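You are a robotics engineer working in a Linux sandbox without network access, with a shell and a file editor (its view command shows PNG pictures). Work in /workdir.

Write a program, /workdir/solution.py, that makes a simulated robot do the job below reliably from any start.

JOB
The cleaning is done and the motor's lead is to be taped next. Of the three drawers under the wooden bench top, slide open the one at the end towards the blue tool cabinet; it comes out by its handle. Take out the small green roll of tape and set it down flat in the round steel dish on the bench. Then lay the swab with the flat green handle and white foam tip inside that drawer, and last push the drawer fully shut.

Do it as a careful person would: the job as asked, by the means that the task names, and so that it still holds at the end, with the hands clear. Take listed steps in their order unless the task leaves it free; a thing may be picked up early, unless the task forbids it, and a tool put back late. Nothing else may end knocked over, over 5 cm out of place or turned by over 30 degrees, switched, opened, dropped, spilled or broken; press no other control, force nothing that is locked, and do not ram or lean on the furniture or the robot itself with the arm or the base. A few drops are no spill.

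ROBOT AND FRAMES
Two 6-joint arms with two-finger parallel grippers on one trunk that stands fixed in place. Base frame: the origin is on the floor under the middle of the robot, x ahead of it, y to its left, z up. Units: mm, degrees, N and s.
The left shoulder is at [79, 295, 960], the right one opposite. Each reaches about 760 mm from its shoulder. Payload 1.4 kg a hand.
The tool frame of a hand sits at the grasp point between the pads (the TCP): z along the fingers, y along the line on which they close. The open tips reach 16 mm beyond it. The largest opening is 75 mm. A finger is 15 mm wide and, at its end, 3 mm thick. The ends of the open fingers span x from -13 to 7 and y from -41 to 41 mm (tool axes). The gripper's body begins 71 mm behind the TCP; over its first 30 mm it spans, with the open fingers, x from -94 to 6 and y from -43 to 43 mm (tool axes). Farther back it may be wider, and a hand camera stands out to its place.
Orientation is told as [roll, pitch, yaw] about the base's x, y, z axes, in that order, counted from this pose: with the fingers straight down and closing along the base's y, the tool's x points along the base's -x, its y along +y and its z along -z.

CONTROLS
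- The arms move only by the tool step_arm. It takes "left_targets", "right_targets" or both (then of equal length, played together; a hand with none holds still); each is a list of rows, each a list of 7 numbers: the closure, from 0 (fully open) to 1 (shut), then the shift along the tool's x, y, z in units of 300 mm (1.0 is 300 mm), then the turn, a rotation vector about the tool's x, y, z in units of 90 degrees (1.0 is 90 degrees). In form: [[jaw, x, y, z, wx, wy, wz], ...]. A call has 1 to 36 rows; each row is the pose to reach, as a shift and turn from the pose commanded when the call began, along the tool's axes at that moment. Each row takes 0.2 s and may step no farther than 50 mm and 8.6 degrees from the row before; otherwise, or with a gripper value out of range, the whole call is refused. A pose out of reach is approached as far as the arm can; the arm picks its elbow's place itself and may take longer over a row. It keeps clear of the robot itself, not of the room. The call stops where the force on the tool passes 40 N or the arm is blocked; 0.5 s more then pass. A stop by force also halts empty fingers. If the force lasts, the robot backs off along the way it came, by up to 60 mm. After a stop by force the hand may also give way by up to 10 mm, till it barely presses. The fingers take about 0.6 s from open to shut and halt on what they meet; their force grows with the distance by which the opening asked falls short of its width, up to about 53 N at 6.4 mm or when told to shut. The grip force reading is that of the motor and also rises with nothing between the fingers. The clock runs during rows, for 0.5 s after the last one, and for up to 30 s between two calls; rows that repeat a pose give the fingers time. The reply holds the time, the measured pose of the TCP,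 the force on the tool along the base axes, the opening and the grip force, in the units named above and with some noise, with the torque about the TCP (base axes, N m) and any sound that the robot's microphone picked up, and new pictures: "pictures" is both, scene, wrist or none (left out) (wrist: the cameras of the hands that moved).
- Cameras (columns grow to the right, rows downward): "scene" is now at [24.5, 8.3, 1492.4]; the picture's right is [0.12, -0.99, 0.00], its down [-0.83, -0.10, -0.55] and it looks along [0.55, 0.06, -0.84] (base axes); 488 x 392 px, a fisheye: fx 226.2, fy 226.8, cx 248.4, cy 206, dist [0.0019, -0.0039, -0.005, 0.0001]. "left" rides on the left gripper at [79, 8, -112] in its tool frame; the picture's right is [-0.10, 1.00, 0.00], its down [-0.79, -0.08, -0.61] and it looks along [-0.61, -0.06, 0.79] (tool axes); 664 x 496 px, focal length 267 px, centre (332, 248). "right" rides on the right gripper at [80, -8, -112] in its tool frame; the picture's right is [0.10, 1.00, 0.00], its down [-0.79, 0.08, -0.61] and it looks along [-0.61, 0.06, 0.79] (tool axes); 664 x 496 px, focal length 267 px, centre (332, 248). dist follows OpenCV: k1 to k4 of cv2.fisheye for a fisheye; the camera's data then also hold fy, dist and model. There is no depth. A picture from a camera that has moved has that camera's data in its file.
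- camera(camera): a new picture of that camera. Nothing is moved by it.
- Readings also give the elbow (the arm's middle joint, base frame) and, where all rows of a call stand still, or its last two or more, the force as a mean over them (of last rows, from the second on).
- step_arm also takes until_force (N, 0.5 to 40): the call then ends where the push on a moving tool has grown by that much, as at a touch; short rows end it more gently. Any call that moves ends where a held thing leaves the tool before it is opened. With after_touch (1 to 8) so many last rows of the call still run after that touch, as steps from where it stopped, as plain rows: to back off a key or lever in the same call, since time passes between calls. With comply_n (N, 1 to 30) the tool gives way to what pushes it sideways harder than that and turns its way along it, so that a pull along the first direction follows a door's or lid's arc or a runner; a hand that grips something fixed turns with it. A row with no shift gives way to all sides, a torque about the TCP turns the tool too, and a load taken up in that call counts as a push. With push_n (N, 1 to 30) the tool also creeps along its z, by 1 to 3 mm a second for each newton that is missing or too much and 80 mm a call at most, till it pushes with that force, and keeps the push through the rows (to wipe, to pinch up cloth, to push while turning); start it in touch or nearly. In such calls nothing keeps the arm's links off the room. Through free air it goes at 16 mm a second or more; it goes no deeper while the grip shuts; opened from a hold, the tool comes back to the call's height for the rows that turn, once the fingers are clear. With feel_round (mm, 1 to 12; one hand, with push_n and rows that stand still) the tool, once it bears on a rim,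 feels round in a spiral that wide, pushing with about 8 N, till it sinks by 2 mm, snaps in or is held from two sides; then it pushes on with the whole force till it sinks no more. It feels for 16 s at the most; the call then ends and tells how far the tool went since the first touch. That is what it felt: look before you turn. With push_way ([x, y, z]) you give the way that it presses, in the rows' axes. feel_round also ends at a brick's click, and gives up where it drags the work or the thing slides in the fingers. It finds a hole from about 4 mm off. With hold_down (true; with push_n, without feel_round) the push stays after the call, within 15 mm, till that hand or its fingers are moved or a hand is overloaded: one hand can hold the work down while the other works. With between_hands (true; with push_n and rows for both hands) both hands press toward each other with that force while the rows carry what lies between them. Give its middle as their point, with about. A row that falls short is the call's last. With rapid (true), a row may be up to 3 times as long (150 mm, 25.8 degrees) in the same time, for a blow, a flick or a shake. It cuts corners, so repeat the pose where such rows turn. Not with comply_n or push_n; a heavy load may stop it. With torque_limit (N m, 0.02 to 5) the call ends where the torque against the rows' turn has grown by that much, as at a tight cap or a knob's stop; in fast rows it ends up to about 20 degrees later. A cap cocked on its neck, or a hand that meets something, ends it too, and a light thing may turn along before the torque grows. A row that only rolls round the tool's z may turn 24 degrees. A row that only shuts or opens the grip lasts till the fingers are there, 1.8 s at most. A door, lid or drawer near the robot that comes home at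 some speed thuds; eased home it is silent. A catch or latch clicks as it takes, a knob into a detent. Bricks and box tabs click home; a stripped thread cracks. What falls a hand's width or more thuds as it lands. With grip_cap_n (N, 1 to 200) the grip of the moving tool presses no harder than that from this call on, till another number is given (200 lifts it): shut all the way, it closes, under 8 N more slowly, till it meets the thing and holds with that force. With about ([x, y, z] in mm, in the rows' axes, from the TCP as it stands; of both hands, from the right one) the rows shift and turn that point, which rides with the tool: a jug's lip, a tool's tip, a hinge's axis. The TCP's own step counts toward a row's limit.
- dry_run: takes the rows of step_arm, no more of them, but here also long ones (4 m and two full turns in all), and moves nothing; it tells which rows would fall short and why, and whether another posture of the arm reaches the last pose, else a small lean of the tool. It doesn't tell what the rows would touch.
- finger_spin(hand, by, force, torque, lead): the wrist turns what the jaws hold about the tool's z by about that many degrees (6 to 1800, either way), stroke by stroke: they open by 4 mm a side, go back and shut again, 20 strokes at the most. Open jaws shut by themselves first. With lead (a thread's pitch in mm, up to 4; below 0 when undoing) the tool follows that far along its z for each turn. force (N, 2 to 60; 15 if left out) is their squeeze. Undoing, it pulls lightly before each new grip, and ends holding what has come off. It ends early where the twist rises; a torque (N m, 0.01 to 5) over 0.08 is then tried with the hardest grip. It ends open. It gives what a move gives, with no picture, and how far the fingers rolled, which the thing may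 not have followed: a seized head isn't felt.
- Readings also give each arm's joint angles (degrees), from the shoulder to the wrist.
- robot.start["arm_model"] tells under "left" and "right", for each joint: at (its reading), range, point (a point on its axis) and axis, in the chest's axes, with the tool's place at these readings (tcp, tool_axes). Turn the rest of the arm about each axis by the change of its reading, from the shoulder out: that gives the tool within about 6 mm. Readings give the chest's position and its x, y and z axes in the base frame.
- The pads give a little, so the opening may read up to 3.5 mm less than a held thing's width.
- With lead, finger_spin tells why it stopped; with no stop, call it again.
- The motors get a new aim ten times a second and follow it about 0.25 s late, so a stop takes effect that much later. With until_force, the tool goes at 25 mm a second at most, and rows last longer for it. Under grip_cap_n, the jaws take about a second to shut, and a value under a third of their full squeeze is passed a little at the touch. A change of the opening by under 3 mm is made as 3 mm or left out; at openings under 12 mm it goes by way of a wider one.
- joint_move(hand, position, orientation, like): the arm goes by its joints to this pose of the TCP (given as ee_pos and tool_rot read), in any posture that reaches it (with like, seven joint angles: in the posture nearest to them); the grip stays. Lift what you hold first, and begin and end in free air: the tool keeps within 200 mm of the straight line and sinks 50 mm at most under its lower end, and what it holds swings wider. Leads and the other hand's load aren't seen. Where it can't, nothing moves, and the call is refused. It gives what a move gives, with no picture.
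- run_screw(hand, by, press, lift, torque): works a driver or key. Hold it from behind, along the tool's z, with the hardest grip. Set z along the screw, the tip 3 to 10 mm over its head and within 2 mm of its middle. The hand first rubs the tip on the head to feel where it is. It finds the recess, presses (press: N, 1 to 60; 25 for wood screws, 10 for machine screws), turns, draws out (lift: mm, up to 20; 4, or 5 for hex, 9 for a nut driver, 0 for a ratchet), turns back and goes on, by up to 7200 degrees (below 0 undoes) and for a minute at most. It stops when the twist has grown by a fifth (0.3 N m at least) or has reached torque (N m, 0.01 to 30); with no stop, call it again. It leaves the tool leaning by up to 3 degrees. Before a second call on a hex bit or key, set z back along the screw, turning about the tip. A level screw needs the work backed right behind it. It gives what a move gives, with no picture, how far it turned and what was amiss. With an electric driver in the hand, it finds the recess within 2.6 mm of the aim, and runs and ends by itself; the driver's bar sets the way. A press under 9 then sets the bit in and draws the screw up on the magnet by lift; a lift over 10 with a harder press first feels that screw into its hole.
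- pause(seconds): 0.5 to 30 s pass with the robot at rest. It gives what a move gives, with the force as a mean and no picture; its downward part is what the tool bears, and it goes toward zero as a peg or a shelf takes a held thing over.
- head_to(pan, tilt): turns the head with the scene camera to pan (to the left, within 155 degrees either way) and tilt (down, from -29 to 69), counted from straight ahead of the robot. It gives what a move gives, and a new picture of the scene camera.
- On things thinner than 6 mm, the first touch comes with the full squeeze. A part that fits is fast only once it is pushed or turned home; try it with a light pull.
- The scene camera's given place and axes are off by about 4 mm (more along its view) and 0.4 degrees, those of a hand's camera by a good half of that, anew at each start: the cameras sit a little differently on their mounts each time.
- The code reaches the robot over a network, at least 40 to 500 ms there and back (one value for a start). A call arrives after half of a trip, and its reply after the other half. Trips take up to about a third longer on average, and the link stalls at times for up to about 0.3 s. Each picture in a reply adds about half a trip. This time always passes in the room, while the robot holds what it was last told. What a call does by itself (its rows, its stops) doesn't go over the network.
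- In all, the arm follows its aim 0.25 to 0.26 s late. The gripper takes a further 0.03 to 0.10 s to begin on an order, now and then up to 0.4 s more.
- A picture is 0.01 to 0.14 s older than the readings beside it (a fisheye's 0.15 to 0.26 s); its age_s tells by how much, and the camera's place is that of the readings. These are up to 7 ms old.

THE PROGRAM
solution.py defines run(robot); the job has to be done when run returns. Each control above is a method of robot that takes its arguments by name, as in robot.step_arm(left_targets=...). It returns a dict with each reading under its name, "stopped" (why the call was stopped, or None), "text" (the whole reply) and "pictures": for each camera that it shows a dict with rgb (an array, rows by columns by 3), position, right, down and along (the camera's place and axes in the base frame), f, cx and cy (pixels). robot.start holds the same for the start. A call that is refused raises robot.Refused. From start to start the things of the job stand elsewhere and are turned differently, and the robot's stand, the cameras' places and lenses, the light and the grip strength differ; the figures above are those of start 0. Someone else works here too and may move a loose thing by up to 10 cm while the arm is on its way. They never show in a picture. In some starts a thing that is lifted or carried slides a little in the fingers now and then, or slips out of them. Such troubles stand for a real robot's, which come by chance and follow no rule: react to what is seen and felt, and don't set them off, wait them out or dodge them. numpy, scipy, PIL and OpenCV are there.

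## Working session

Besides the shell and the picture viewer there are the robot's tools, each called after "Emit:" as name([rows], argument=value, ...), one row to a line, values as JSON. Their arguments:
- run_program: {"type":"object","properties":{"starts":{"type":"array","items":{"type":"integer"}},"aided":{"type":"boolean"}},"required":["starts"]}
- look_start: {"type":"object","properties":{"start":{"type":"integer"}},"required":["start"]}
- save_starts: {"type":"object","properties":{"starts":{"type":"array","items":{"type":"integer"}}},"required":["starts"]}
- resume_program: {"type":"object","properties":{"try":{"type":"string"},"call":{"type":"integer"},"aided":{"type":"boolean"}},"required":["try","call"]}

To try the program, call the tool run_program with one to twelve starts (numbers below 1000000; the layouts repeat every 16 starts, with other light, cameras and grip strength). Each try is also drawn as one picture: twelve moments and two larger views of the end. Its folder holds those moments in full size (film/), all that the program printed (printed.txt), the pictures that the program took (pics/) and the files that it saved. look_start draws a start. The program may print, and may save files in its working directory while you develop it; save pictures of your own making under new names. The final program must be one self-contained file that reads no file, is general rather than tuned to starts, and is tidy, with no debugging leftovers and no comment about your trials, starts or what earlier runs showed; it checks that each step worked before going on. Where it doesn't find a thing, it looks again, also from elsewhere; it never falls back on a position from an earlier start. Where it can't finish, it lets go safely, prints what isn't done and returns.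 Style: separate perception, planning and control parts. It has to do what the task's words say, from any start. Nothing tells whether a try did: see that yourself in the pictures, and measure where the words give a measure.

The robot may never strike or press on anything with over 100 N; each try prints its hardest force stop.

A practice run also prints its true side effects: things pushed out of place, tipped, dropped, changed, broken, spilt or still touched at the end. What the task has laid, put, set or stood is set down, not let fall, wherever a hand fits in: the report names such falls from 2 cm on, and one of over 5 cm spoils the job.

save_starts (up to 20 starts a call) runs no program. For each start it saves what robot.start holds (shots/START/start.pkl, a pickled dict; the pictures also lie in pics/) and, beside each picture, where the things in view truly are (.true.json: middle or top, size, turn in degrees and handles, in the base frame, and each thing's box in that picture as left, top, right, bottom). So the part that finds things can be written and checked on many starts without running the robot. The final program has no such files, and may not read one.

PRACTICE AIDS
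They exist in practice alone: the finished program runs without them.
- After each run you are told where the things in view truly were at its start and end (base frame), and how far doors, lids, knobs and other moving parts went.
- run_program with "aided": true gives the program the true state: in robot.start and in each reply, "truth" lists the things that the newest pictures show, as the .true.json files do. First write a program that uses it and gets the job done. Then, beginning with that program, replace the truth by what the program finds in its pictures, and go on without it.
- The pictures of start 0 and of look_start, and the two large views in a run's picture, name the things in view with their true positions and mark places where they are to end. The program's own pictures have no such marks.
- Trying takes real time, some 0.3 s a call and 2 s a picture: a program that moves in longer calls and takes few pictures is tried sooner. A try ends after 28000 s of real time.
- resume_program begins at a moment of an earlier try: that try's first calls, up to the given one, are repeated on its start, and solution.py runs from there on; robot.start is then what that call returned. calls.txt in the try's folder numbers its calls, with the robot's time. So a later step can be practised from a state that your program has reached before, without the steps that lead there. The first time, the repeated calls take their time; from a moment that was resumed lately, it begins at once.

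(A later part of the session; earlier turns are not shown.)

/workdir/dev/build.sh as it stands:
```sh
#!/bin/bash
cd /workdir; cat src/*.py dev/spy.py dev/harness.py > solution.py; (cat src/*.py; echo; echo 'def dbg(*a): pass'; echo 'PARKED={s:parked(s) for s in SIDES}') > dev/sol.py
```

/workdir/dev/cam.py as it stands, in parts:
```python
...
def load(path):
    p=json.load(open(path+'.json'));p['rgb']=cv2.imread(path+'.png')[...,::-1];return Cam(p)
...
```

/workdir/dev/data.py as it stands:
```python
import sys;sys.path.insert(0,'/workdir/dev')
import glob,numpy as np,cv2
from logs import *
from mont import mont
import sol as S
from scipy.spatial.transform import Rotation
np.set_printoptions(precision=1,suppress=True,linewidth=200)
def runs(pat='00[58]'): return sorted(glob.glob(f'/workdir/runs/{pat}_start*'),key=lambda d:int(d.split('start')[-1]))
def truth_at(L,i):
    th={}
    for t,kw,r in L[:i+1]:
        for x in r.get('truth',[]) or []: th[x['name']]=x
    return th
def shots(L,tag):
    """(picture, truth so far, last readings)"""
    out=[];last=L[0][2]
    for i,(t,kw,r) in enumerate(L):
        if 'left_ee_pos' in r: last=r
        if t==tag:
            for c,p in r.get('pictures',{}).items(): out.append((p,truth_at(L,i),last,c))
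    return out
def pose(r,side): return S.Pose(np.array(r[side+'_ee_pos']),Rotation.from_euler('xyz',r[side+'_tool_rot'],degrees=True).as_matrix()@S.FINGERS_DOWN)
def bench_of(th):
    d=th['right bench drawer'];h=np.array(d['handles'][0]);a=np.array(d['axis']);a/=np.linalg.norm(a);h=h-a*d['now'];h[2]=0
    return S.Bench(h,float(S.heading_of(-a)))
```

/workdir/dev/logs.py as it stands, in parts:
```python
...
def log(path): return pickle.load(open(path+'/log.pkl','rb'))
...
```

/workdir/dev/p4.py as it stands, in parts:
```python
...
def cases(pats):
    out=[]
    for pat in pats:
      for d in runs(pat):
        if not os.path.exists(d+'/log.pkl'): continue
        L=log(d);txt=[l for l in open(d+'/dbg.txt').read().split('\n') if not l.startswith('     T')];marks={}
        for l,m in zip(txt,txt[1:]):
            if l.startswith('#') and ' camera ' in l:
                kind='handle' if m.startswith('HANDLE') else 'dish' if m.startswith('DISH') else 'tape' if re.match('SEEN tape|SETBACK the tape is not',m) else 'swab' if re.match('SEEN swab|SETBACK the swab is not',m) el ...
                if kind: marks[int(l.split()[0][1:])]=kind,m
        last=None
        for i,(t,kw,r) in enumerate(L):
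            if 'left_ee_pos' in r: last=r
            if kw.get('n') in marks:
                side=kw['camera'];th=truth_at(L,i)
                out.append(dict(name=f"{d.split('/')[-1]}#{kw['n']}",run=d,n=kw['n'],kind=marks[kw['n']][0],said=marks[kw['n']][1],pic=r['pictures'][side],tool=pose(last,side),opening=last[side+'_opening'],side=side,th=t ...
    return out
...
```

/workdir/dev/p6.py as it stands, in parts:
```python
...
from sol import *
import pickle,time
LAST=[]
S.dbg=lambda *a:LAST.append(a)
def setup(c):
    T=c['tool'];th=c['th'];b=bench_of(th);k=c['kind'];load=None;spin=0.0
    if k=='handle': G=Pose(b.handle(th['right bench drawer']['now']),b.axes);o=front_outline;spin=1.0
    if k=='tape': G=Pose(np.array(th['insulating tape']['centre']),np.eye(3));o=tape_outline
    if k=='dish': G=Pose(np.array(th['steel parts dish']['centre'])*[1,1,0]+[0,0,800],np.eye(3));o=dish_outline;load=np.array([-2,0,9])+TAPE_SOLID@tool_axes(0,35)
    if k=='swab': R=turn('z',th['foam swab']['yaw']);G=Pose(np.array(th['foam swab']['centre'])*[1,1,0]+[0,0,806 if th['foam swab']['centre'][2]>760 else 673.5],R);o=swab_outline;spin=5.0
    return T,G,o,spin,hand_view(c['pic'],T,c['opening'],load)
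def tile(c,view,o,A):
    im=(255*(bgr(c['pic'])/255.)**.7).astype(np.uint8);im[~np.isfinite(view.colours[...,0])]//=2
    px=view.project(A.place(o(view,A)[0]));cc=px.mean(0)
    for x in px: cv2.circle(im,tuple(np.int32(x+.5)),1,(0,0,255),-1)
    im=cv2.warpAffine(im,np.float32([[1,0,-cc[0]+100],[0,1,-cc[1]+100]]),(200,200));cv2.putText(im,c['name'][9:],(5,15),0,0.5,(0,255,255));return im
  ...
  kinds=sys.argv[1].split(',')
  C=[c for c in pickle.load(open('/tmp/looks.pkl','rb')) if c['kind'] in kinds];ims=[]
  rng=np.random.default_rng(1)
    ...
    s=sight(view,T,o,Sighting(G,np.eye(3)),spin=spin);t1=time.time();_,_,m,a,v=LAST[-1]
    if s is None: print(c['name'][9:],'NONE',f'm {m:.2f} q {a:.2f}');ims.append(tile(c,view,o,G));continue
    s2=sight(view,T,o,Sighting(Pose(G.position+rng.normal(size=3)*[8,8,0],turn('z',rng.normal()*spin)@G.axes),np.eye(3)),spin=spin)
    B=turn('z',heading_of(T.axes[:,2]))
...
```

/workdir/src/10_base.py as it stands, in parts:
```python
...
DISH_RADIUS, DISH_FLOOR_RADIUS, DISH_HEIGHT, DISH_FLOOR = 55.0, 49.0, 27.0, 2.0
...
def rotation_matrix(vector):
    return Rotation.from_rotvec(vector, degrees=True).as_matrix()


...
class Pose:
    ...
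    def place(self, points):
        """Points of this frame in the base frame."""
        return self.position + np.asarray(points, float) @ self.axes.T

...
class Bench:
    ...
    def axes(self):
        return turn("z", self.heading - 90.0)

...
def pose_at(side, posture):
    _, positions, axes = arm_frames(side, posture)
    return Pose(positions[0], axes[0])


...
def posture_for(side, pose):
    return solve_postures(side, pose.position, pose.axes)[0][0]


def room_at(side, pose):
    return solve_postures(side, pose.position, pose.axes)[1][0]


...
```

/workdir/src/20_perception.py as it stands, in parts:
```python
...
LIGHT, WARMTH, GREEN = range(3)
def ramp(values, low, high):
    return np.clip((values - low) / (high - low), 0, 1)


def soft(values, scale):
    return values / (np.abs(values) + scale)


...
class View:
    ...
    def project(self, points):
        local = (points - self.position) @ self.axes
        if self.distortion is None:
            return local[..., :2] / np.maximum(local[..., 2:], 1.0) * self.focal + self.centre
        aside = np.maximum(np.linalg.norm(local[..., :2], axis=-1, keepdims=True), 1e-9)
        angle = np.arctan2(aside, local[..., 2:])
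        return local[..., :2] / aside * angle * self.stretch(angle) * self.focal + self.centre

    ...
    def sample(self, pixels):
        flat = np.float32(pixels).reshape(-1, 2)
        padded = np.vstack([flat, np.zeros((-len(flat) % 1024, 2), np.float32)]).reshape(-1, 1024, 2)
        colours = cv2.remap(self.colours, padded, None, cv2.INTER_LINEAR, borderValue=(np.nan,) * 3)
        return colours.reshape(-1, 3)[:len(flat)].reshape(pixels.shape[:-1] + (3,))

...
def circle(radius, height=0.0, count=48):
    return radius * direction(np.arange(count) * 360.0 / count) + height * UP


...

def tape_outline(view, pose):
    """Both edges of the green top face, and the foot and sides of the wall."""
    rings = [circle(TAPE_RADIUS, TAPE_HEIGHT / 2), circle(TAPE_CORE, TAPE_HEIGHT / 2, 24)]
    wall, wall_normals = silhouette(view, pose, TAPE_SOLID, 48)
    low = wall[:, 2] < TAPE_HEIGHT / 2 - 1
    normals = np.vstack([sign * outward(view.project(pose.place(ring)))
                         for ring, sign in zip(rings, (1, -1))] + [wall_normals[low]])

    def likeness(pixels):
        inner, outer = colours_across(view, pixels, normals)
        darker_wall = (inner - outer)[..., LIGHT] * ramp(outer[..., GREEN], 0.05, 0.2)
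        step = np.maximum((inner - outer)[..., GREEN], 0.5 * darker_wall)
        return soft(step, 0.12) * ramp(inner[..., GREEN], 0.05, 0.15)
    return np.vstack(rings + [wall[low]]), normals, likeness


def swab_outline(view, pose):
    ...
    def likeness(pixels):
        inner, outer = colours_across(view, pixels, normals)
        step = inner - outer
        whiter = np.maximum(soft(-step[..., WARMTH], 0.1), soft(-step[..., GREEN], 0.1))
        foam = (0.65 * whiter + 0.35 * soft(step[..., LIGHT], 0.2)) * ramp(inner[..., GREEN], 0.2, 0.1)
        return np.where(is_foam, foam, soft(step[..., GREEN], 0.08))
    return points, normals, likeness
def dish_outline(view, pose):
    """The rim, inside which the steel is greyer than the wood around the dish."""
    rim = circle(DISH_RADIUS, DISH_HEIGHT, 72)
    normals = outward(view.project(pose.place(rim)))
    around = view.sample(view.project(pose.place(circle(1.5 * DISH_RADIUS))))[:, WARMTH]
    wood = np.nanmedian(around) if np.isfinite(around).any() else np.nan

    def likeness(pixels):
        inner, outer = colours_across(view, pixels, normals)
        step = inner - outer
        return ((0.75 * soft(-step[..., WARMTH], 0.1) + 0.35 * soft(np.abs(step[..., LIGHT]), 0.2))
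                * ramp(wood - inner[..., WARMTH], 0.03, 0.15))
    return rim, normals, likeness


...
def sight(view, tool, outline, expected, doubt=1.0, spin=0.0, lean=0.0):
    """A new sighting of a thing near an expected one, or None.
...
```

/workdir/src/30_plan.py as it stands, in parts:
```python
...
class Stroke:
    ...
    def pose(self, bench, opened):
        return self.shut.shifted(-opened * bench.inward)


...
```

View /workdir/v.png

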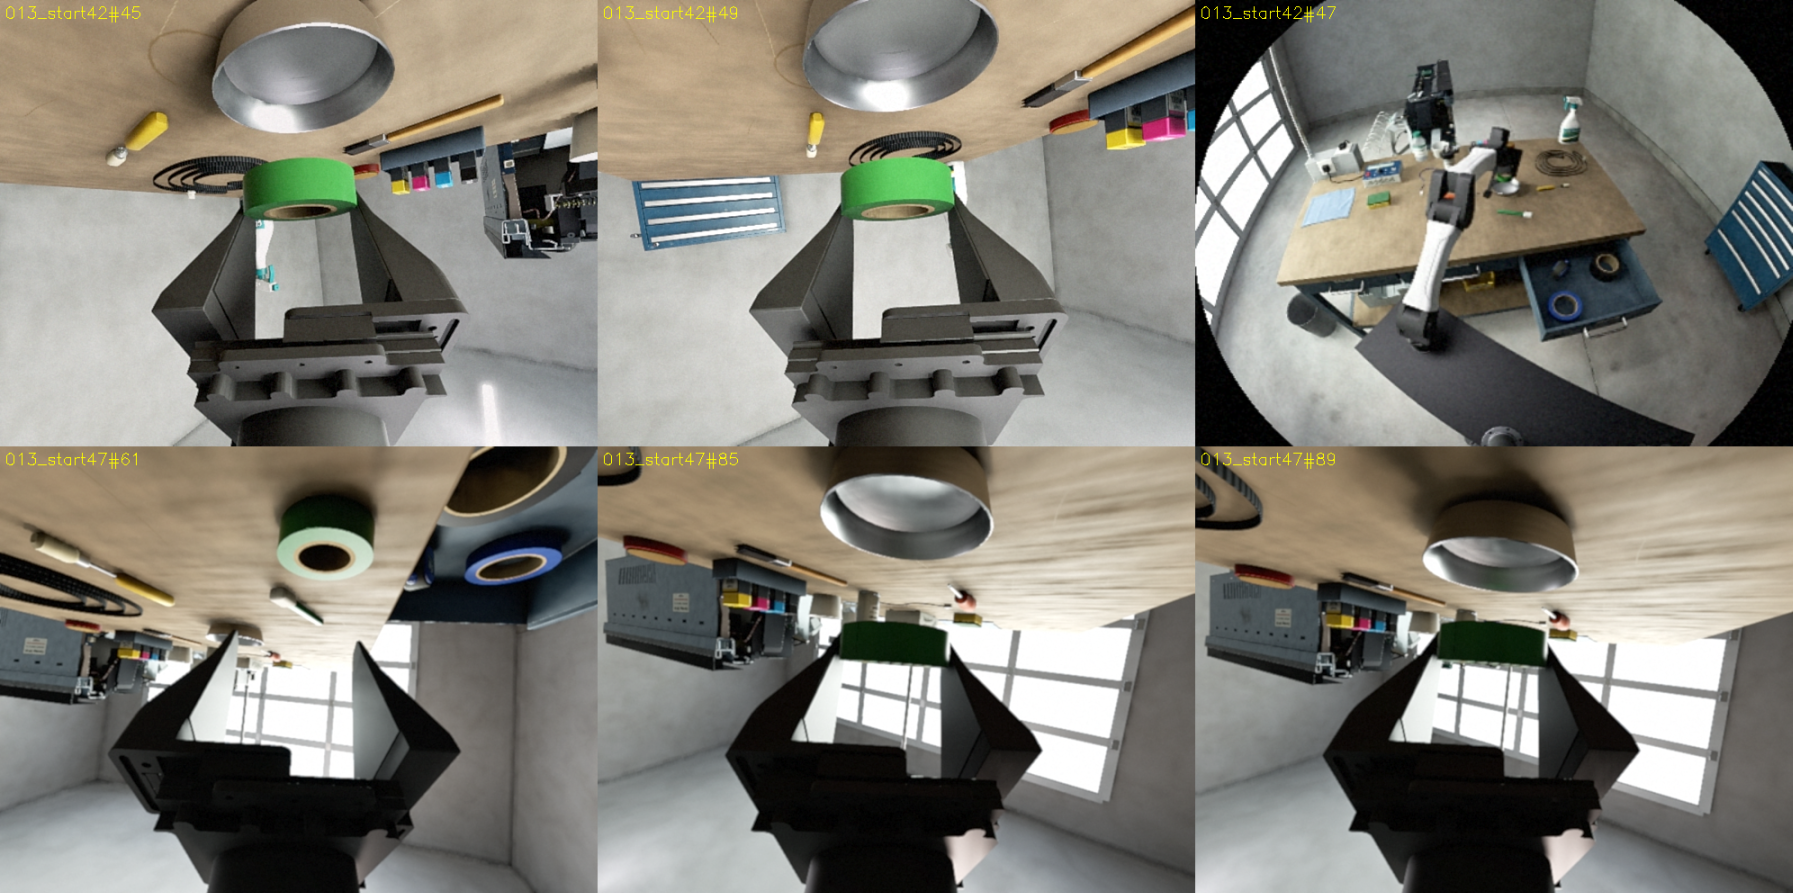

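```bash
cd /workdir/dev && python3 - <<'EOF'
s=open('p4.py').read()
s=s.replace('''if not l.startswith('     T')];marks={}
        for l,m in zip(txt,txt[1:]):''','''if not l.startswith('     T')];marks={}
        for j,l in enumerate(txt[:-1]):
            m=next((x for x in txt[j+1:] if not x.startswith('   fit')),'')''')
s=s.replace("if m.startswith('HANDLE') else","if m.startswith(('HANDLE',\"SETBACK the drawer's handle\")) else 'lying' if 'LYING' in m else")
open('p4.py','w').write(s)
s=open('p6.py').read()
s=s.replace("if c['kind'] in kinds];ims=[]","if c['kind'] in kinds and re.search(os.environ.get('ONLY',''),c['name'])];ims=[]").replace("import pickle,time","import pickle,time,re,os")
s=s.replace("if s is None: print(c['name'][9:],'NONE',f'm {m:.2f} q {a:.2f}');ims.append(tile(c,view,o,G));continue","if s is None: print(c['name'][9:],'NONE',f'm {m:.2f} q {a:.2f}',v);ims.append(tile(c,view,o,KEEP[-1](v)));continue")
s=s.replace("def setup(c):","KEEP=[]\n_fit=S.fit_outline\ndef _f(view,o,pose_of,*a,**k): KEEP[:]=[pose_of];return _fit(view,o,pose_of,*a,**k)\nS.fit_outline=_f\ndef setup(c):")
s=s.replace("s2=sight(view","s2=not os.environ.get('FAST') and sight(view")
open('p6.py','w').write(s)
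EOF
cd /workdir; python3 - <<'EOF'
p='src/20_perception.py';s=open(p).read()
s=s.replace('''    around = view.sample(view.project(pose.place(circle(1.5 * DISH_RADIUS))))[:, WARMTH]
    wood = np.nanmedian(around) if np.isfinite(around).any() else np.nan
''','''    rings = np.vstack([circle(size * DISH_RADIUS) for size in (1.5, 2.0, 2.5)])
    around = view.sample(view.project(pose.place(rings)))[:, WARMTH]
    wood = np.nanpercentile(around, 70) if np.isfinite(around).any() else np.nan
''')
open(p,'w').write(s)
EOF
dev/build.sh; cd dev; export OMP_NUM_THREADS=1; python3 p4.py 010 011 012 013; (FAST=1 python3 p6.py dish > /tmp/d.txt &  FAST=1 ONLY=013 python3 p6.py tape > /tmp/t.txt; wait); cat /tmp/d.txt /tmp/t.txt | cut -c1-100
```

```text
245
32#64 l tilt42 h115 m 0.82 q 0.99 skew [ 1.7  0.2 -0.3] d [ 2.  -2.2 -2.2] zres -1.5 sc False 2.4s
32#67 l tilt40 h55 m 0.84 q 1.00 skew [ 2.6 -0.1 -1. ] d [ 2.2 -6.7 -1.1] zres -1.5 sc False 2.7s
38#41 l tilt7 h144 m 0.78 q 1.00 skew [-2.  -0.5  1. ] d [ 5.3 17.3  3.9] zres 3.6 sc False 1.1s
38#44 l tilt5 h65 m 0.75 q 1.00 skew [ 0.2 -0.8  0.4] d [-2.5 11.  -0.8] zres -1.1 sc False 1.6s
38#46 l tilt6 h59 m 0.75 q 1.00 skew [-0.2 -0.5  0.5] d [ 2.8 11.3  0.3] zres 0.1 sc False 1.8s
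33#44 l tilt51 h109 m 0.76 q 0.92 skew [ 0.8 -7.7 -1.6] d [ 2.  -9.9 29. ] zres 1.8 sc False 3.0s
33#49 l tilt57 h60 m 0.69 q 0.92 skew [ 0.6 -6.9 -1.7] d [  4.9 -11.7  25. ] zres -1.3 sc False 2.4s
33#80 l tilt51 h109 m 0.77 q 0.94 skew [ 0.8 -7.5 -1.7] d [  1.3 -10.9  27. ] zres 0.6 sc False 1.5s
33#84 l tilt57 h55 m 0.62 q 0.89 skew [ 0.8 -7.  -2.3] d [  3.6 -15.5  26.3] zres -0.4 sc False 3.5s
33#115 l tilt51 h110 m 0.75 q 0.93 skew [ 0.9 -7.6 -1.7] d [  0.6 -10.8  27.4] zres 0.7 sc False 2.3
33#117 l tilt58 h63 m 0.67 q 0.90 skew [ 0.6 -6.5 -2.3] d [  0.7 -16.2  26. ] zres 0.9 sc False 2.7s
33#167 NONE m 0.14 q 0.29 [-0.1 -2.4 -0.7  0.5 -0.7  0.7  0.   0.   0. ]
33#195 l tilt51 h106 m 0.76 q 0.96 skew [ 1.5 -9.5 -2.1] d [  6.7 -13.8  36.7] zres 3.1 sc False 2.5
33#198 l tilt62 h123 m 0.76 q 0.97 skew [ 1.  -6.4 -2.1] d [  0.2 -14.5  27.9] zres 2.3 sc False 3.5
33#201 l tilt66 h99 m 0.69 q 0.89 skew [ 0.5 -6.5 -1.8] d [ -6.6 -12.7  29.8] zres 2.6 sc False 3.4s
33#204 l tilt50 h93 m 0.75 q 0.94 skew [ 0.5 -6.7 -1.7] d [  3.2 -11.   25.2] zres 1.8 sc False 2.0s
33#206 l tilt56 h83 m 0.73 q 0.92 skew [ 0.8 -6.8 -1.6] d [  1.9 -10.3  24.3] zres -1.3 sc False 3.1
34#39 l tilt52 h116 m 0.76 q 0.93 skew [ 2.7 -1.2 -0.2] d [ 2.2 -1.4  2.5] zres -1.9 sc False 2.1s
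34#41 l tilt52 h68 m 0.72 q 0.91 skew [ 2.9 -1.4 -0.2] d [ 4.1 -1.2  2.1] zres -2.8 sc False 3.0s
35#42 l tilt37 h107 m 0.83 q 1.00 skew [-0.3 -3.5  0.6] d [-2.8  3.8 12.6] zres 3.0 sc False 2.1s
35#47 l tilt38 h67 m 0.81 q 0.98 skew [ 0.1 -3.8  0.1] d [-3.1  0.9 11.5] zres 0.9 sc False 4.9s
36#60 l tilt57 h119 m 0.80 q 0.99 skew [-1.5 -1.6  0.4] d [-0.2  2.4  4.3] zres -1.9 sc False 3.9s
36#65 l tilt59 h86 m 0.78 q 0.97 skew [-1.2 -1.7 -0.1] d [ 1.5 -0.5  5.1] zres -1.3 sc False 2.6s
37#41 r tilt37 h115 m 0.82 q 1.00 skew [ 1.3  0.3 -0.8] d [-2.6 -5.3 -0.1] zres 0.8 sc False 1.3s
37#43 r tilt36 h66 m 0.82 q 1.00 skew [ 1.2 -0.4 -0.7] d [-3.1 -4.9  0. ] zres -1.2 sc False 1.8s
39#76 l tilt42 h109 m 0.79 q 0.94 skew [-1.7 -0.1  0.6] d [-2.   4.1  0.4] zres 0.2 sc False 1.5s
39#78 l tilt40 h58 m 0.80 q 0.98 skew [-1.   0.1  0.6] d [-0.7  4.  -1. ] zres -0.7 sc False 2.1s
39#80 l tilt40 h55 m 0.81 q 0.98 skew [-1.1 -0.2  0.1] d [-1.4  1.  -0.5] zres -1.1 sc False 2.4s
39#109 l tilt40 h98 m 0.73 q 0.89 skew [-1.5  0.   0.6] d [-1.6  3.6  1.1] zres 1.1 sc False 2.4s
39#111 l tilt41 h73 m 0.77 q 0.93 skew [-1.4 -0.2  0.5] d [-1.3  3.4 -0.4] zres -1.0 sc False 2.1s
39#140 l tilt42 h114 m 0.79 q 0.94 skew [-1.6 -0.3  0.2] d [-2.4  1.5 -0.2] zres -1.2 sc False 2.2s
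39#142 l tilt41 h70 m 0.80 q 0.96 skew [-1.4 -0.1  0.5] d [-1.4  3.3 -0.3] zres -0.7 sc False 2.7s
40#82 r tilt62 h126 m 0.78 q 0.94 skew [ 3.7 -3.8 -0.4] d [ 1.3 -2.2 14.9] zres -0.3 sc False 3.0s
40#84 r tilt64 h86 m 0.78 q 0.98 skew [ 3.6 -4.2 -0.8] d [ 0.4 -4.8 16. ] zres -1.0 sc False 1.9s
48#48 l tilt42 h108 m 0.80 q 0.99 skew [ 2.2 -0.  -0.3] d [-6.5 -2.4  0.6] zres 0.5 sc False 2.0s
48#50 l tilt40 h59 m 0.78 q 0.94 skew [ 2.4 -0.2 -0.7] d [-5.6 -5.2  1.2] zres 0.6 sc False 4.0s
48#78 l tilt41 h99 m 0.81 q 0.98 skew [ 2.2 -0.1 -0.8] d [-6.7 -5.   1.3] zres 0.9 sc False 2.5s
48#80 l tilt40 h70 m 0.82 q 0.98 skew [ 2.4 -0.4 -0.8] d [-6.9 -5.2  0.8] zres -0.3 sc False 1.7s
41#67 l tilt52 h109 m 0.83 q 0.99 skew [ 1.5 -3.8 -0.9] d [-4.9 -5.5  9.5] zres -4.1 sc False 2.3s
41#69 l tilt53 h72 m 0.80 q 1.00 skew [ 1.5 -3.2 -1.4] d [-4.1 -9.2  9.8] zres -2.1 sc False 2.0s
42#45 l tilt52 h107 m 0.79 q 1.00 skew [-1.8 -1.1  0.5] d [-1.   3.2  4.2] zres 0.2 sc False 2.5s
42#49 l tilt56 h115 m 0.74 q 0.97 skew [-1.4 -0.9  0.6] d [-2.5  3.8  3.5] zres 0.1 sc False 3.5s
42#53 l tilt52 h113 m 0.78 q 0.99 skew [-1.7 -1.1  0. ] d [-0.6  0.2  4.4] zres 0.6 sc False 3.2s
42#57 l tilt57 h116 m 0.76 q 1.00 skew [-1.4 -1.   0.6] d [-2.7  3.9  3.5] zres -0.3 sc False 2.9s
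42#61 l tilt52 h114 m 0.79 q 1.00 skew [-1.6 -1.  -0.1] d [-0.8 -0.4  4. ] zres 0.4 sc False 3.7s
42#65 l tilt52 h117 m 0.80 q 1.00 skew [-1.7 -1.   0.3] d [-0.6  1.8  4.6] zres 1.0 sc False 2.5s
42#69 l tilt62 h126 m 0.75 q 0.98 skew [-1.6 -1.1  0.7] d [-2.8  4.6  3.6] zres -0.8 sc False 3.4s
42#73 l tilt57 h124 m 0.75 q 0.98 skew [-1.6 -1.   0.2] d [-0.5  1.6  3. ] zres -0.9 sc False 2.2s
42#77 l tilt53 h125 m 0.80 q 1.00 skew [-1.7 -0.9  0.1] d [-1.3  0.8  3.9] zres 0.7 sc False 2.9s
42#81 l tilt52 h119 m 0.78 q 0.98 skew [-1.7 -1.   0.1] d [-0.5  0.3  4.4] zres 0.7 sc False 3.6s
42#85 l tilt61 h128 m 0.75 q 0.98 skew [-1.7 -1.   0.7] d [-2.9  4.6  3.3] zres -0.9 sc False 3.5s
42#89 l tilt57 h128 m 0.77 q 1.00 skew [-1.8 -0.9  0.3] d [-0.1  1.8  3.1] zres -0.2 sc False 2.4s
43#70 r tilt47 h110 m 0.81 q 0.99 skew [ 1.2 -1.1  0.2] d [-3.4  1.2  3.5] zres 0.0 sc False 2.3s
43#72 r tilt46 h61 m 0.81 q 1.00 skew [ 1.4 -1.1  0.2] d [-3.5  1.4  3.6] zres -0.0 sc False 2.0s
44#40 r tilt42 h112 m 0.83 q 1.00 skew [-3.7 -1.  -0.2] d [-0.6 -1.1  3.6] zres 0.5 sc False 1.8s
44#42 r tilt42 h71 m 0.82 q 0.98 skew [-3.7 -2.   0.4] d [-1.1  2.5  4.8] zres -1.3 sc False 2.5s
45#43 r tilt32 h110 m 0.79 q 0.98 skew [-0.1 -1.4 -0.1] d [-1.6 -0.5  3.7] zres 0.4 sc False 1.6s
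45#46 r tilt32 h65 m 0.78 q 0.98 skew [-0.8 -1.9  0.1] d [-1.2  0.6  3.9] zres -0.8 sc False 1.8s
46#42 r tilt47 h111 m 0.80 q 0.99 skew [-1.9 -1.4 -0.2] d [-6.9 -1.3  6.2] zres 1.7 sc False 1.7s
46#45 r tilt47 h70 m 0.79 q 0.98 skew [-2.2 -1.9 -0.2] d [-6.3 -1.7  6.4] zres 0.0 sc False 2.0s
47#85 r tilt62 h122 m 0.74 q 0.97 skew [ 0.5 -2.7  0.2] d [-2.   1.1 10.2] zres -0.5 sc False 2.3s
47#89 r tilt60 h101 m 0.71 q 0.94 skew [ 0.4 -2.9  0.7] d [-2.3  4.3 10.9] zres -0.4 sc False 2.9s
47#91 r tilt63 h84 m 0.63 q 0.89 skew [ 0.4 -2.7  0.7] d [-2.6  4.8 10.1] zres -1.0 sc False 2.1s
49#52 l tilt51 h102 m 0.67 q 0.88 skew [ 1.6 -9.7 -1.8] d [  3.7 -11.1  34.7] zres 0.6 sc False 2.2s
49#57 l tilt59 h102 m 0.65 q 0.86 skew [ 0.3 -7.1 -1.1] d [-5.4 -8.1 28.8] zres 0.9 sc False 3.1s
49#60 l tilt56 h87 m 0.63 q 0.83 skew [ 0.5 -7.4 -1.3] d [-4.1 -8.9 27.5] zres -0.5 sc False 2.5s
41#29 r tilt32 h100 m 0.77 q 0.95 skew [-0.6 -1.2  0.3] d [-2.6  1.   2.6] zres -0.2 sc False 3.4s
41#31 r tilt31 h43 m 0.78 q 0.95 skew [-0.8 -1.  -0.4] d [-1.4  0.7  1.7] zres -0.7 sc False 2.3s
41#54 l tilt52 h96 m 0.70 q 0.88 skew [ 1.4 -2.9 -1.3] d [ -2.4 -10.6   7.5] zres -2.8 sc False 2.9s
41#58 l tilt53 h47 m 0.71 q 0.91 skew [ 1.4 -3.2 -1.7] d [ -1.8 -10.2   7.7] zres -3.9 sc False 3.3s
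42#29 l tilt53 h125 m 0.83 q 0.99 skew [-2.5 -1.7 -0.2] d [-1.8 -1.6  7.4] zres 1.3 sc False 3.4s
42#34 l tilt51 h45 m 0.71 q 0.91 skew [-1.4 -1.8 -0.2] d [ 2.4 -0.   5.6] zres -0.7 sc False 2.3s
43#27 r tilt8 h112 m 0.80 q 0.99 skew [-1.8  2.4 -0.3] d [ 6.5 -3.2  2.1] zres 3.6 sc False 2.5s
43#32 r tilt8 h44 m 0.49 q 0.70 skew [-0.6  1.2 -0.1] d [ 3.3 -5.7  2.1] zres 2.9 sc False 2.9s
43#56 r tilt42 h98 m 0.62 q 0.85 skew [ 1.3 -1.5  0.5] d [-0.9  4.3  2. ] zres -2.5 sc False 2.3s
43#60 r tilt42 h43 m 0.59 q 0.87 skew [ 1.2 -1.5  0.9] d [0.  4.6 2. ] zres -2.7 sc False 3.0s
44#26 r tilt20 h97 m 0.79 q 0.97 skew [-2.4  0.9 -0.4] d [  0.9 -11.    4.8] zres 6.1 sc False 2.2s
44#29 r tilt19 h47 m 0.80 q 0.98 skew [-2.2  1.6 -0.9] d [  5.6 -10.8   4.3] zres 6.6 sc False 1.9s
45#25 r tilt22 h97 m 0.65 q 0.82 skew [-1.6 -4.   1.4] d [4.7 3.8 9.1] zres 2.2 sc False 2.2s
45#30 r tilt24 h50 m 0.65 q 0.84 skew [-1.3 -2.9  1. ] d [9.7 5.6 8.4] zres 3.1 sc False 2.6s
45#32 r tilt23 h53 m 0.60 q 0.76 skew [-1.7 -3.   0.9] d [9.3 6.2 9.1] zres 3.8 sc False 2.6s
46#28 r tilt25 h92 m 0.80 q 0.98 skew [-2.3 -4.3 -0.7] d [ 2.5 -4.9  8. ] zres -0.1 sc False 2.9s
46#31 r tilt29 h50 m 0.77 q 0.96 skew [-3.1 -3.7 -0.5] d [ 4.5 -4.4  7.4] zres -0.6 sc False 1.9s
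47#28 r tilt2 h93 m 0.65 q 0.85 skew [ 0.6 -6.8 -0.7] d [-0.6 14.4  2. ] zres 0.8 sc False 2.3s
47#34 r tilt7 h45 m 0.59 q 0.87 skew [ 0.8 -5.   0.7] d [ 8.4 13.7  1.3] zres -1.4 sc False 3.1s
47#37 r tilt6 h41 m 0.61 q 0.88 skew [ 0.3 -5.   0.8] d [ 9.3 11.3  1. ] zres -1.5 sc False 5.6s
47#61 NONE m 0.31 q 0.46 [-0.1 -0.2  0.2  0.9  0.7 -0.1  0.   0.   0. ]
47#67 r tilt17 h13 m 0.61 q 0.86 skew [ 2.5 -2.7  0.3] d [ 0.8  6.  -0.1] zres -3.8 sc False 5.3s
47#73 r tilt52 h93 m 0.57 q 0.80 skew [ 2.4 -2.7  1. ] d [-0.8  4.5  5.1] zres -4.3 sc False 3.7s
47#76 r tilt53 h43 m 0.44 q 0.66 skew [ 2.1 -2.7  0.3] d [1.9 3.1 5. ] zres -4.8 sc False 3.9s
49#28 l tilt29 h87 m 0.61 q 0.78 skew [-4.8 -1.6 -0.2] d [-10.5   0.5   6.6] zres 3.1 sc False 2.0s
49#34 l tilt31 h51 m 0.58 q 0.76 skew [-5.2 -2.1  0.3] d [-11.8  -0.4   6.1] zres 1.1 sc False 2.4s
49#39 l tilt32 h52 m 0.57 q 0.74 skew [-4.8 -2.3 -0.1] d [-11.6  -1.    6.3] zres 0.8 sc False 3.6s
49#41 l tilt31 h48 m 0.57 q 0.75 skew [-5. -2. -0.] d [-13.5  -0.4   5.1] zres 0.3 sc False 2.7s
```

View /workdir/v_tape.png

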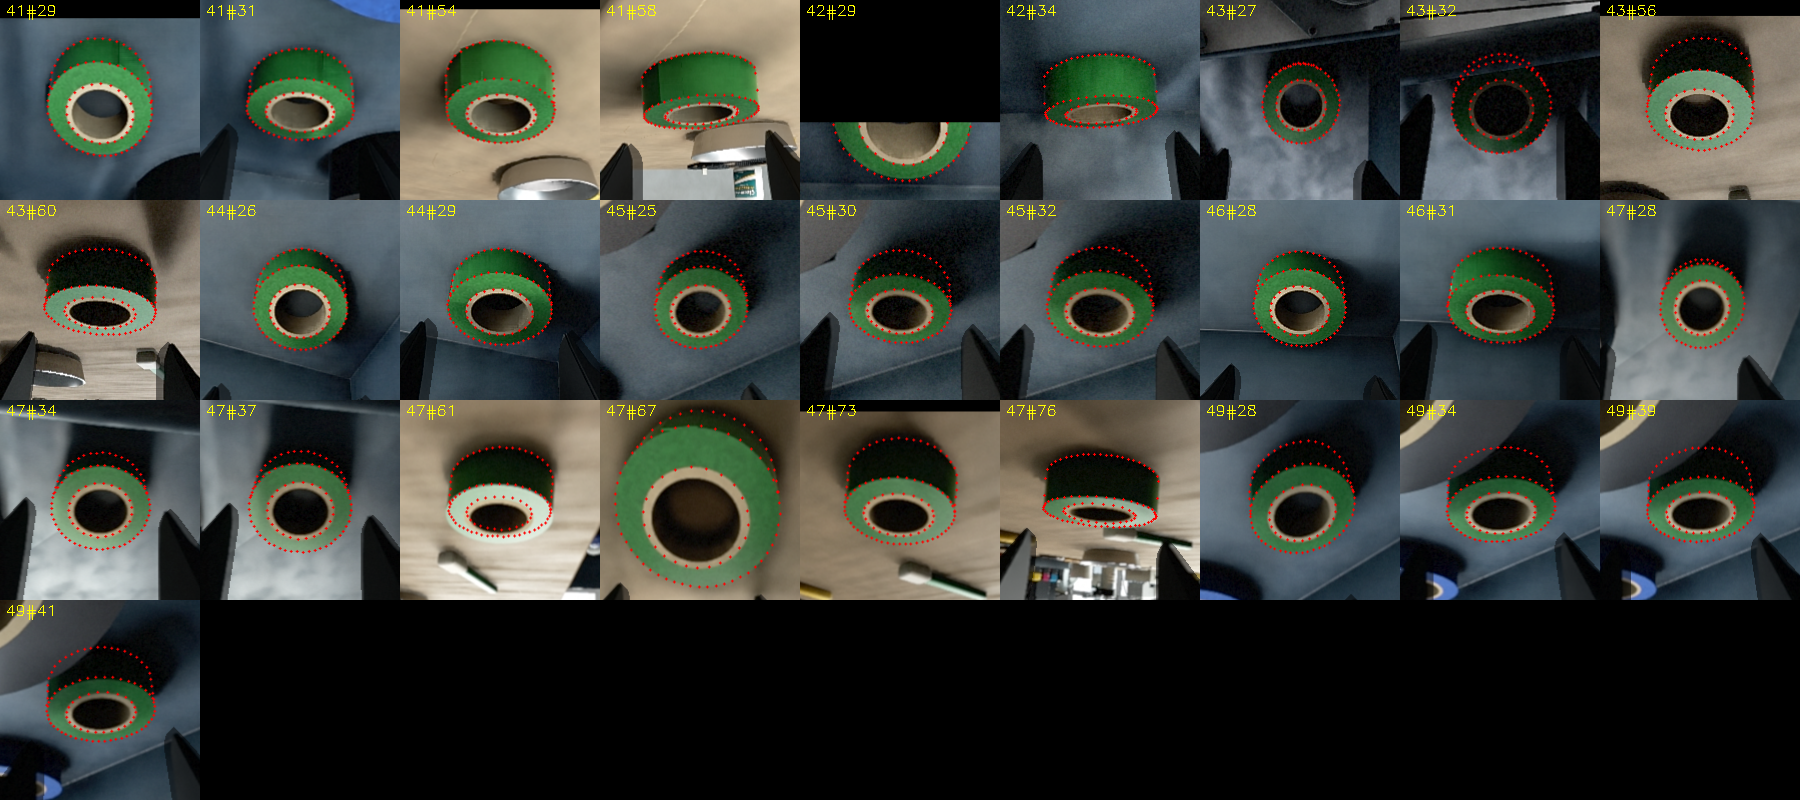

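```bash
cd /workdir; python3 - <<'EOF'
p='src/20_perception.py';s=open(p).read()
s=s.replace('''def tape_outline(view, pose):''','''def greenness(colours):
    """By how much green outdoes both red and blue, which holds even in a glare."""
    return colours[..., GREEN] - np.abs(colours[..., WARMTH]) / 2


def tape_outline(view, pose):''')
s=s.replace('''        darker_wall = (inner - outer)[..., LIGHT] * ramp(outer[..., GREEN], 0.05, 0.2)
        step = np.maximum((inner - outer)[..., GREEN], 0.5 * darker_wall)
        return soft(step, 0.12) * ramp(inner[..., GREEN], 0.05, 0.15)
''','''        darker_wall = (inner - outer)[..., LIGHT] * ramp(outer[..., GREEN], 0.02, 0.12)
        step = np.maximum(greenness(inner) - greenness(outer), 0.5 * darker_wall)
        return soft(step, 0.15) * ramp(inner[..., GREEN], 0.02, 0.1)
''')
s=s.replace('''return np.where(is_foam, foam, soft(step[..., GREEN], 0.08))''','''return np.where(is_foam, foam, soft(greenness(inner) - greenness(outer), 0.12))''')
open(p,'w').write(s)
EOF
dev/build.sh; cd dev; export OMP_NUM_THREADS=1; (FAST=1 python3 p6.py swab > /tmp/d.txt &  FAST=1 ONLY=013 python3 p6.py tape > /tmp/t.txt; wait); cat /tmp/d.txt /tmp/t.txt | sed 's/ sc False.*//; s/skew.*\] d /d/' | paste - - | column -t -s$'\t'
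python3 - <<'EOF'
from data import *
import pickle
L=log('/workdir/runs/013_start43');J=pickle.load(open('/workdir/runs/013_start43/joints.pkl','rb'))
c0=[j for j in J if j[0]==85][0][5];C=S.pose_at('right',c0)
kw=[k for t,k,r in L if k.get('n')==86][0]
for r in kw['right_targets']:
    P=S.Pose(C.position+C.axes@np.array(r[1:4])*300,C.axes@S.rotation_matrix(np.array(r[4:])*90));print(P.position,S.posture_for('right',P),S.room_at('right',P).round())
print([ (j['at'],j['range']) for j in L[0][2]['arm_model']['right']['joints']] if isinstance(L[0][2]['arm_model']['right'],dict) and 'joints' in L[0][2]['arm_model']['right'] else L[0][2]['arm_model']['right'])
EOF
```

```text
[ 510.4 -107.4 1136.3] [19.8 28.3 40.7 66.2  9.1  3.3] 14.0
[ 520.4 -100.9 1136.6] [20.  33.6 31.8 69.7 10.   1.3] 6.0
[ 526.   -96.8 1126.7] [20.1 38.7 24.5 73.6 10.6 -0.1] 2.0
[ 526.1  -95.  1091.5] [20.2 44.  21.2 77.8 11.2 -1.4] 1.0
[ 536.7  -83.1 1072.2] [20.7 46.8 21.  75.7 13.9 -7.4] 1.0
[ 545.5  -71.8 1054.5] [ 21.1  49.4  21.   73.7  16.7 -13.9] 1.0
[ 551.7  -61.9 1037.5] [ 21.6  51.6  21.   72.3  19.5 -20.5] 1.0
[ 569.   -54.7 1008.3] [ 21.6  55.5  21.   68.5  19.6 -20.8] 1.0
[584.9 -48.4 977.4] [ 21.6  59.4  21.   64.5  19.6 -20.8] 1.0
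[598.9 -42.9 945.3] [ 21.6  63.4  21.   60.6  19.6 -20.8] 1.0
[610.7 -38.2 912.3] [ 21.6  67.3  21.   56.7  19.6 -20.8] 1.0
[624.7 -32.7 938.8] [ 21.6  63.9  24.3  50.9  19.6 -20.8] 2.0
[629.7 -30.7 941.1] [ 21.6  60.7  31.2  44.9  19.6 -20.8] 6.0
[630.7 -30.3 915.6] [ 21.6  59.2  40.   37.6  19.6 -20.8] 13.0
[631.1 -30.2 901.8] [ 21.6  59.   43.4  34.3  19.6 -20.8] 17.0
{'at': [-29.88, 4.8, 0.0, 99.41, 75.48, 90.57, -29.73], 'range': [[-148.0, 173.0], [-88.0, 118.0], [0.0, 0.0], [2.0, 175.0], [-88.0, 88.0], [2.0, 178.0], [-118.0, 118.0]], 'point': [[60.0, -300.0, -40.9], [77.4, -309.9, 0.0], [77.4, -309.9, 0.0], [96.5, -321.0, 263.1], [315.2, -446.6, 261.1], [349.8, -466.5, 187.3], [315.5, -447.2, 151.8]], 'axis': [[0.0, 0.0, 1.0], [0.4982, 0.8671, 0.0], [0.0, 0.0, 0.0], [0.4982, 0.8671, 0.0], [0.4982, 0.8671, 0.0], [-0.867, 0.4982, -0.0053], [-0.0003, -0.0112, -0.9999]], 'slides': [False, False, False, False, False, False, False], 'tcp': [271.5, -448.6, 20.8], 'tool_axes': [[-1.0, 0.0027, 0.0003], [0.0027, 0.9999, -0.0112], [-0.0003, -0.0112, -0.9999]]}bash: column: command not found
```

```bash
cat /tmp/d.txt /tmp/t.txt | sed 's/ sc False.*//; s/skew.*\] d /d/' | paste - -
```

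```text
32#82 l tilt31 h92 m 0.80 q 0.99 d[ 1.3 -6.3 -2.4] zres 0.7	32#86 l tilt30 h26 m 0.80 q 1.00 d[ 1.9 -2.7 -4.1] zres -0.3
32#91 l tilt31 h7 m 0.78 q 1.00 d[ 2.3 -2.8 -5.5] zres -1.2	38#59 l tilt2 h89 m 0.78 q 1.00 d[0.3 6.9 2.4] zres 2.2
38#64 l tilt1 h32 m 0.78 q 1.00 d[-1.8  5.8 -0.2] zres -0.3	38#66 l tilt0 h31 m 0.78 q 0.99 d[-4.5  3.8 -0.7] zres -0.8
38#71 l tilt0 h9 m 0.79 q 1.00 d[ 5.6  3.7 -1.7] zres -1.7	34#56 r tilt18 h102 m 0.64 q 0.87 d[ 13.3 -12.5   9.7] zres 5.4
34#65 r tilt9 h12 m 0.58 q 0.77 d[ 3.6 -5.   6.6] zres 4.0	34#67 r tilt15 h29 m 0.50 q 0.72 d[19.2 -9.2 13. ] zres 10.1
34#72 r tilt10 h22 m 0.60 q 0.84 d[ 7.7 -1.7  0.1] zres 2.3	34#75 r tilt15 h30 m 0.55 q 0.76 d[ 8.5 -3.9 13. ] zres 4.9
34#81 r tilt15 h8 m 0.53 q 0.74 d[ 2.9 -2.  -0. ] zres 3.0	35#81 l tilt40 h94 m 0.81 q 1.00 d[-3.7  1.9  4.1] zres 2.6
35#84 l tilt40 h30 m 0.79 q 1.00 d[-1.1 -1.3  5.7] zres 5.7	35#91 l tilt40 h95 m 0.82 q 1.00 d[-2.8 -0.1  4.8] zres 4.3
35#95 l tilt40 h32 m 0.80 q 1.00 d[-2.4 -1.   4.7] zres 4.1	35#97 l tilt40 h34 m 0.80 q 1.00 d[-0.4 -1.9  6.1] zres 4.8
35#102 l tilt41 h14 m 0.79 q 1.00 d[ 0.1 -2.3  2.9] zres 3.2	36#99 l tilt47 h101 m 0.76 q 0.97 d[-1.2 -4.5  5.7] zres 3.5
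36#103 l tilt46 h33 m 0.72 q 0.94 d[ 0.9 -1.8  5.4] zres 1.5	36#109 l tilt47 h12 m 0.71 q 0.93 d[-0.2 -1.3  2.1] zres -0.1
37#57 r tilt17 h99 m 0.76 q 0.98 d[-4.5  4.8  0.8] zres -1.3	37#59 r tilt15 h34 m 0.75 q 0.99 d[-2.1  1.9  0.2] zres -0.3
37#65 r tilt15 h10 m 0.74 q 0.99 d[-3.3 -2.6 -0.8] zres -1.2	39#156 l tilt21 h99 m 0.74 q 1.00 d[-0.1 -7.4  2.6] zres 3.6
39#158 l tilt20 h40 m 0.73 q 0.99 d[ 1.4 -0.2  1.8] zres 3.2	39#164 l tilt20 h10 m 0.67 q 0.91 d[-0.4  1.2  0.4] zres 2.0
40#97 r tilt3 h96 m 0.82 q 1.00 d[-5.3  3.8  1.1] zres -0.0	40#99 r tilt0 h44 m 0.80 q 1.00 d[-2.4 -4.8 -2.1] zres -2.0
40#105 r tilt0 h9 m 0.76 q 0.98 d[-3.   1.1 -5.2] zres -5.3	48#96 l tilt31 h93 m 0.76 q 1.00 d[-5.1  7.1 -0.2] zres 3.5
48#98 l tilt30 h30 m 0.75 q 0.99 d[-5.1 -3.  -0.6] zres 2.1	48#103 l tilt30 h7 m 0.75 q 0.99 d[-4.2 -1.1 -2.2] zres 0.6
41#87 l tilt8 h98 m 0.80 q 1.00 d[-3.  -9.1  4.3] zres 1.8	41#89 l tilt8 h40 m 0.80 q 1.00 d[ 1.  -6.1  2.6] zres 0.5
41#112 l tilt3 h95 m 0.78 q 1.00 d[-6.7 -7.2  2.4] zres 1.5	41#115 l tilt3 h38 m 0.78 q 0.99 d[-4.2 -2.  -0.5] zres -1.3
41#140 r tilt52 h100 m 0.77 q 1.00 d[0.7 4.9 6.8] zres 5.8	41#143 r tilt50 h36 m 0.67 q 0.92 d[ 3.  -0.8  5.9] zres 5.4
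43#93 r tilt47 h100 m 0.77 q 1.00 d[-0.5  4.7  2.6] zres -3.1	43#96 r tilt47 h40 m 0.55 q 0.85 d[0.3 7.  3.9] zres -0.7
44#56 r tilt32 h96 m 0.68 q 0.92 d[ 2.7 -4.8  2.1] zres 0.9	44#59 r tilt30 h37 m 0.65 q 0.92 d[ 5.5  0.4 -0.1] zres -1.3
44#64 r tilt30 h37 m 0.69 q 1.00 d[4.1 0.1 1.9] zres 0.8	45#62 r tilt11 h95 m 0.77 q 1.00 d[0.9 4.4 7.2] zres 7.9
45#64 r tilt8 h44 m 0.75 q 0.97 d[ 3.6 -0.4  5.8] zres 6.9	46#58 r tilt11 h86 m 0.63 q 0.80 d[-1.8  0.6  6.8] zres 5.2
46#61 r tilt14 h44 m 0.62 q 0.81 d[-1.1  3.4  4.9] zres 1.9	47#107 r tilt22 h94 m 0.76 q 1.00 d[4.9 3.3 5.9] zres 2.2
47#110 r tilt22 h48 m 0.74 q 1.00 d[ 3.3 -0.8  4.6] zres 1.3	49#75 l tilt6 h92 m 0.54 q 0.75 d[  3.3 -21.8  11.5] zres 11.0
49#79 l tilt6 h48 m 0.66 q 0.98 d[ -1.6 -14.7  13.5] zres 10.4	41#29 r tilt32 h100 m 0.76 q 0.95 d[-2.3  0.7  2.3] zres -0.3
41#31 r tilt31 h43 m 0.75 q 0.93 d[-1.   0.7  1.4] zres -0.4	41#54 l tilt52 h96 m 0.70 q 0.88 d[ -2.7 -10.4   7.9] zres -2.4
41#58 l tilt53 h47 m 0.69 q 0.89 d[ -1.7 -10.2   7.6] zres -4.0	42#29 l tilt53 h125 m 0.82 q 0.99 d[-0.2 -2.5  6.8] zres 2.1
42#34 l tilt51 h45 m 0.69 q 0.89 d[ 2.5 -0.1  5.6] zres -0.2	43#27 r tilt8 h112 m 0.77 q 0.99 d[ 6.9 -3.5  2. ] zres 3.6
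43#32 r tilt8 h44 m 0.52 q 0.75 d[ 3.2 -6.1  2. ] zres 2.7	43#56 r tilt42 h98 m 0.63 q 0.85 d[-1.7  4.3  3.2] zres -0.7
43#60 r tilt42 h43 m 0.56 q 0.78 d[-1.1  4.6  2.7] zres -1.9	44#26 r tilt20 h97 m 0.77 q 0.98 d[  1.1 -11.3   4.8] zres 6.4
44#29 r tilt19 h47 m 0.76 q 0.97 d[  5.6 -10.7   4.4] zres 7.0	45#25 r tilt22 h97 m 0.59 q 0.76 d[4.8 3.5 8.8] zres 2.1
45#30 r tilt24 h50 m 0.59 q 0.79 d[9.8 5.8 8.3] zres 3.2	45#32 r tilt23 h53 m 0.55 q 0.72 d[9.6 6.3 8.6] zres 2.9
46#28 r tilt25 h92 m 0.75 q 0.94 d[ 2.7 -5.   7.9] zres 0.1	46#31 r tilt29 h50 m 0.76 q 0.97 d[ 4.7 -4.3  7.3] zres 0.0
47#28 r tilt2 h93 m 0.57 q 0.77 d[-2.8 13.9  1.4] zres 0.0	47#34 r tilt7 h45 m 0.58 q 0.87 d[ 8.3 13.8  1.3] zres -1.4
47#37 r tilt6 h41 m 0.59 q 0.87 d[ 9.3 11.6  0.9] zres -1.5	47#61 r tilt51 h87 m 0.39 q 0.63 d[4.4 5.7 5.6] zres -5.1
47#67 r tilt17 h13 m 0.58 q 0.80 d[ 0.7  6.4 -0.4] zres -3.9	47#73 r tilt52 h93 m 0.56 q 0.78 d[0.  4.5 4.5] zres -5.1
47#76 r tilt53 h43 m 0.50 q 0.74 d[1.8 3.  5.2] zres -4.7	49#28 l tilt29 h87 m 0.58 q 0.78 d[-9.5  0.2  5.3] zres 1.5
49#34 l tilt31 h51 m 0.58 q 0.77 d[-11.2  -0.6   5.9] zres 1.9	49#39 l tilt32 h52 m 0.60 q 0.79 d[-11.   -0.7   6. ] zres 0.7
49#41 l tilt31 h48 m 0.57 q 0.76 d[-13.1  -0.3   5. ] zres 0.8	
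```

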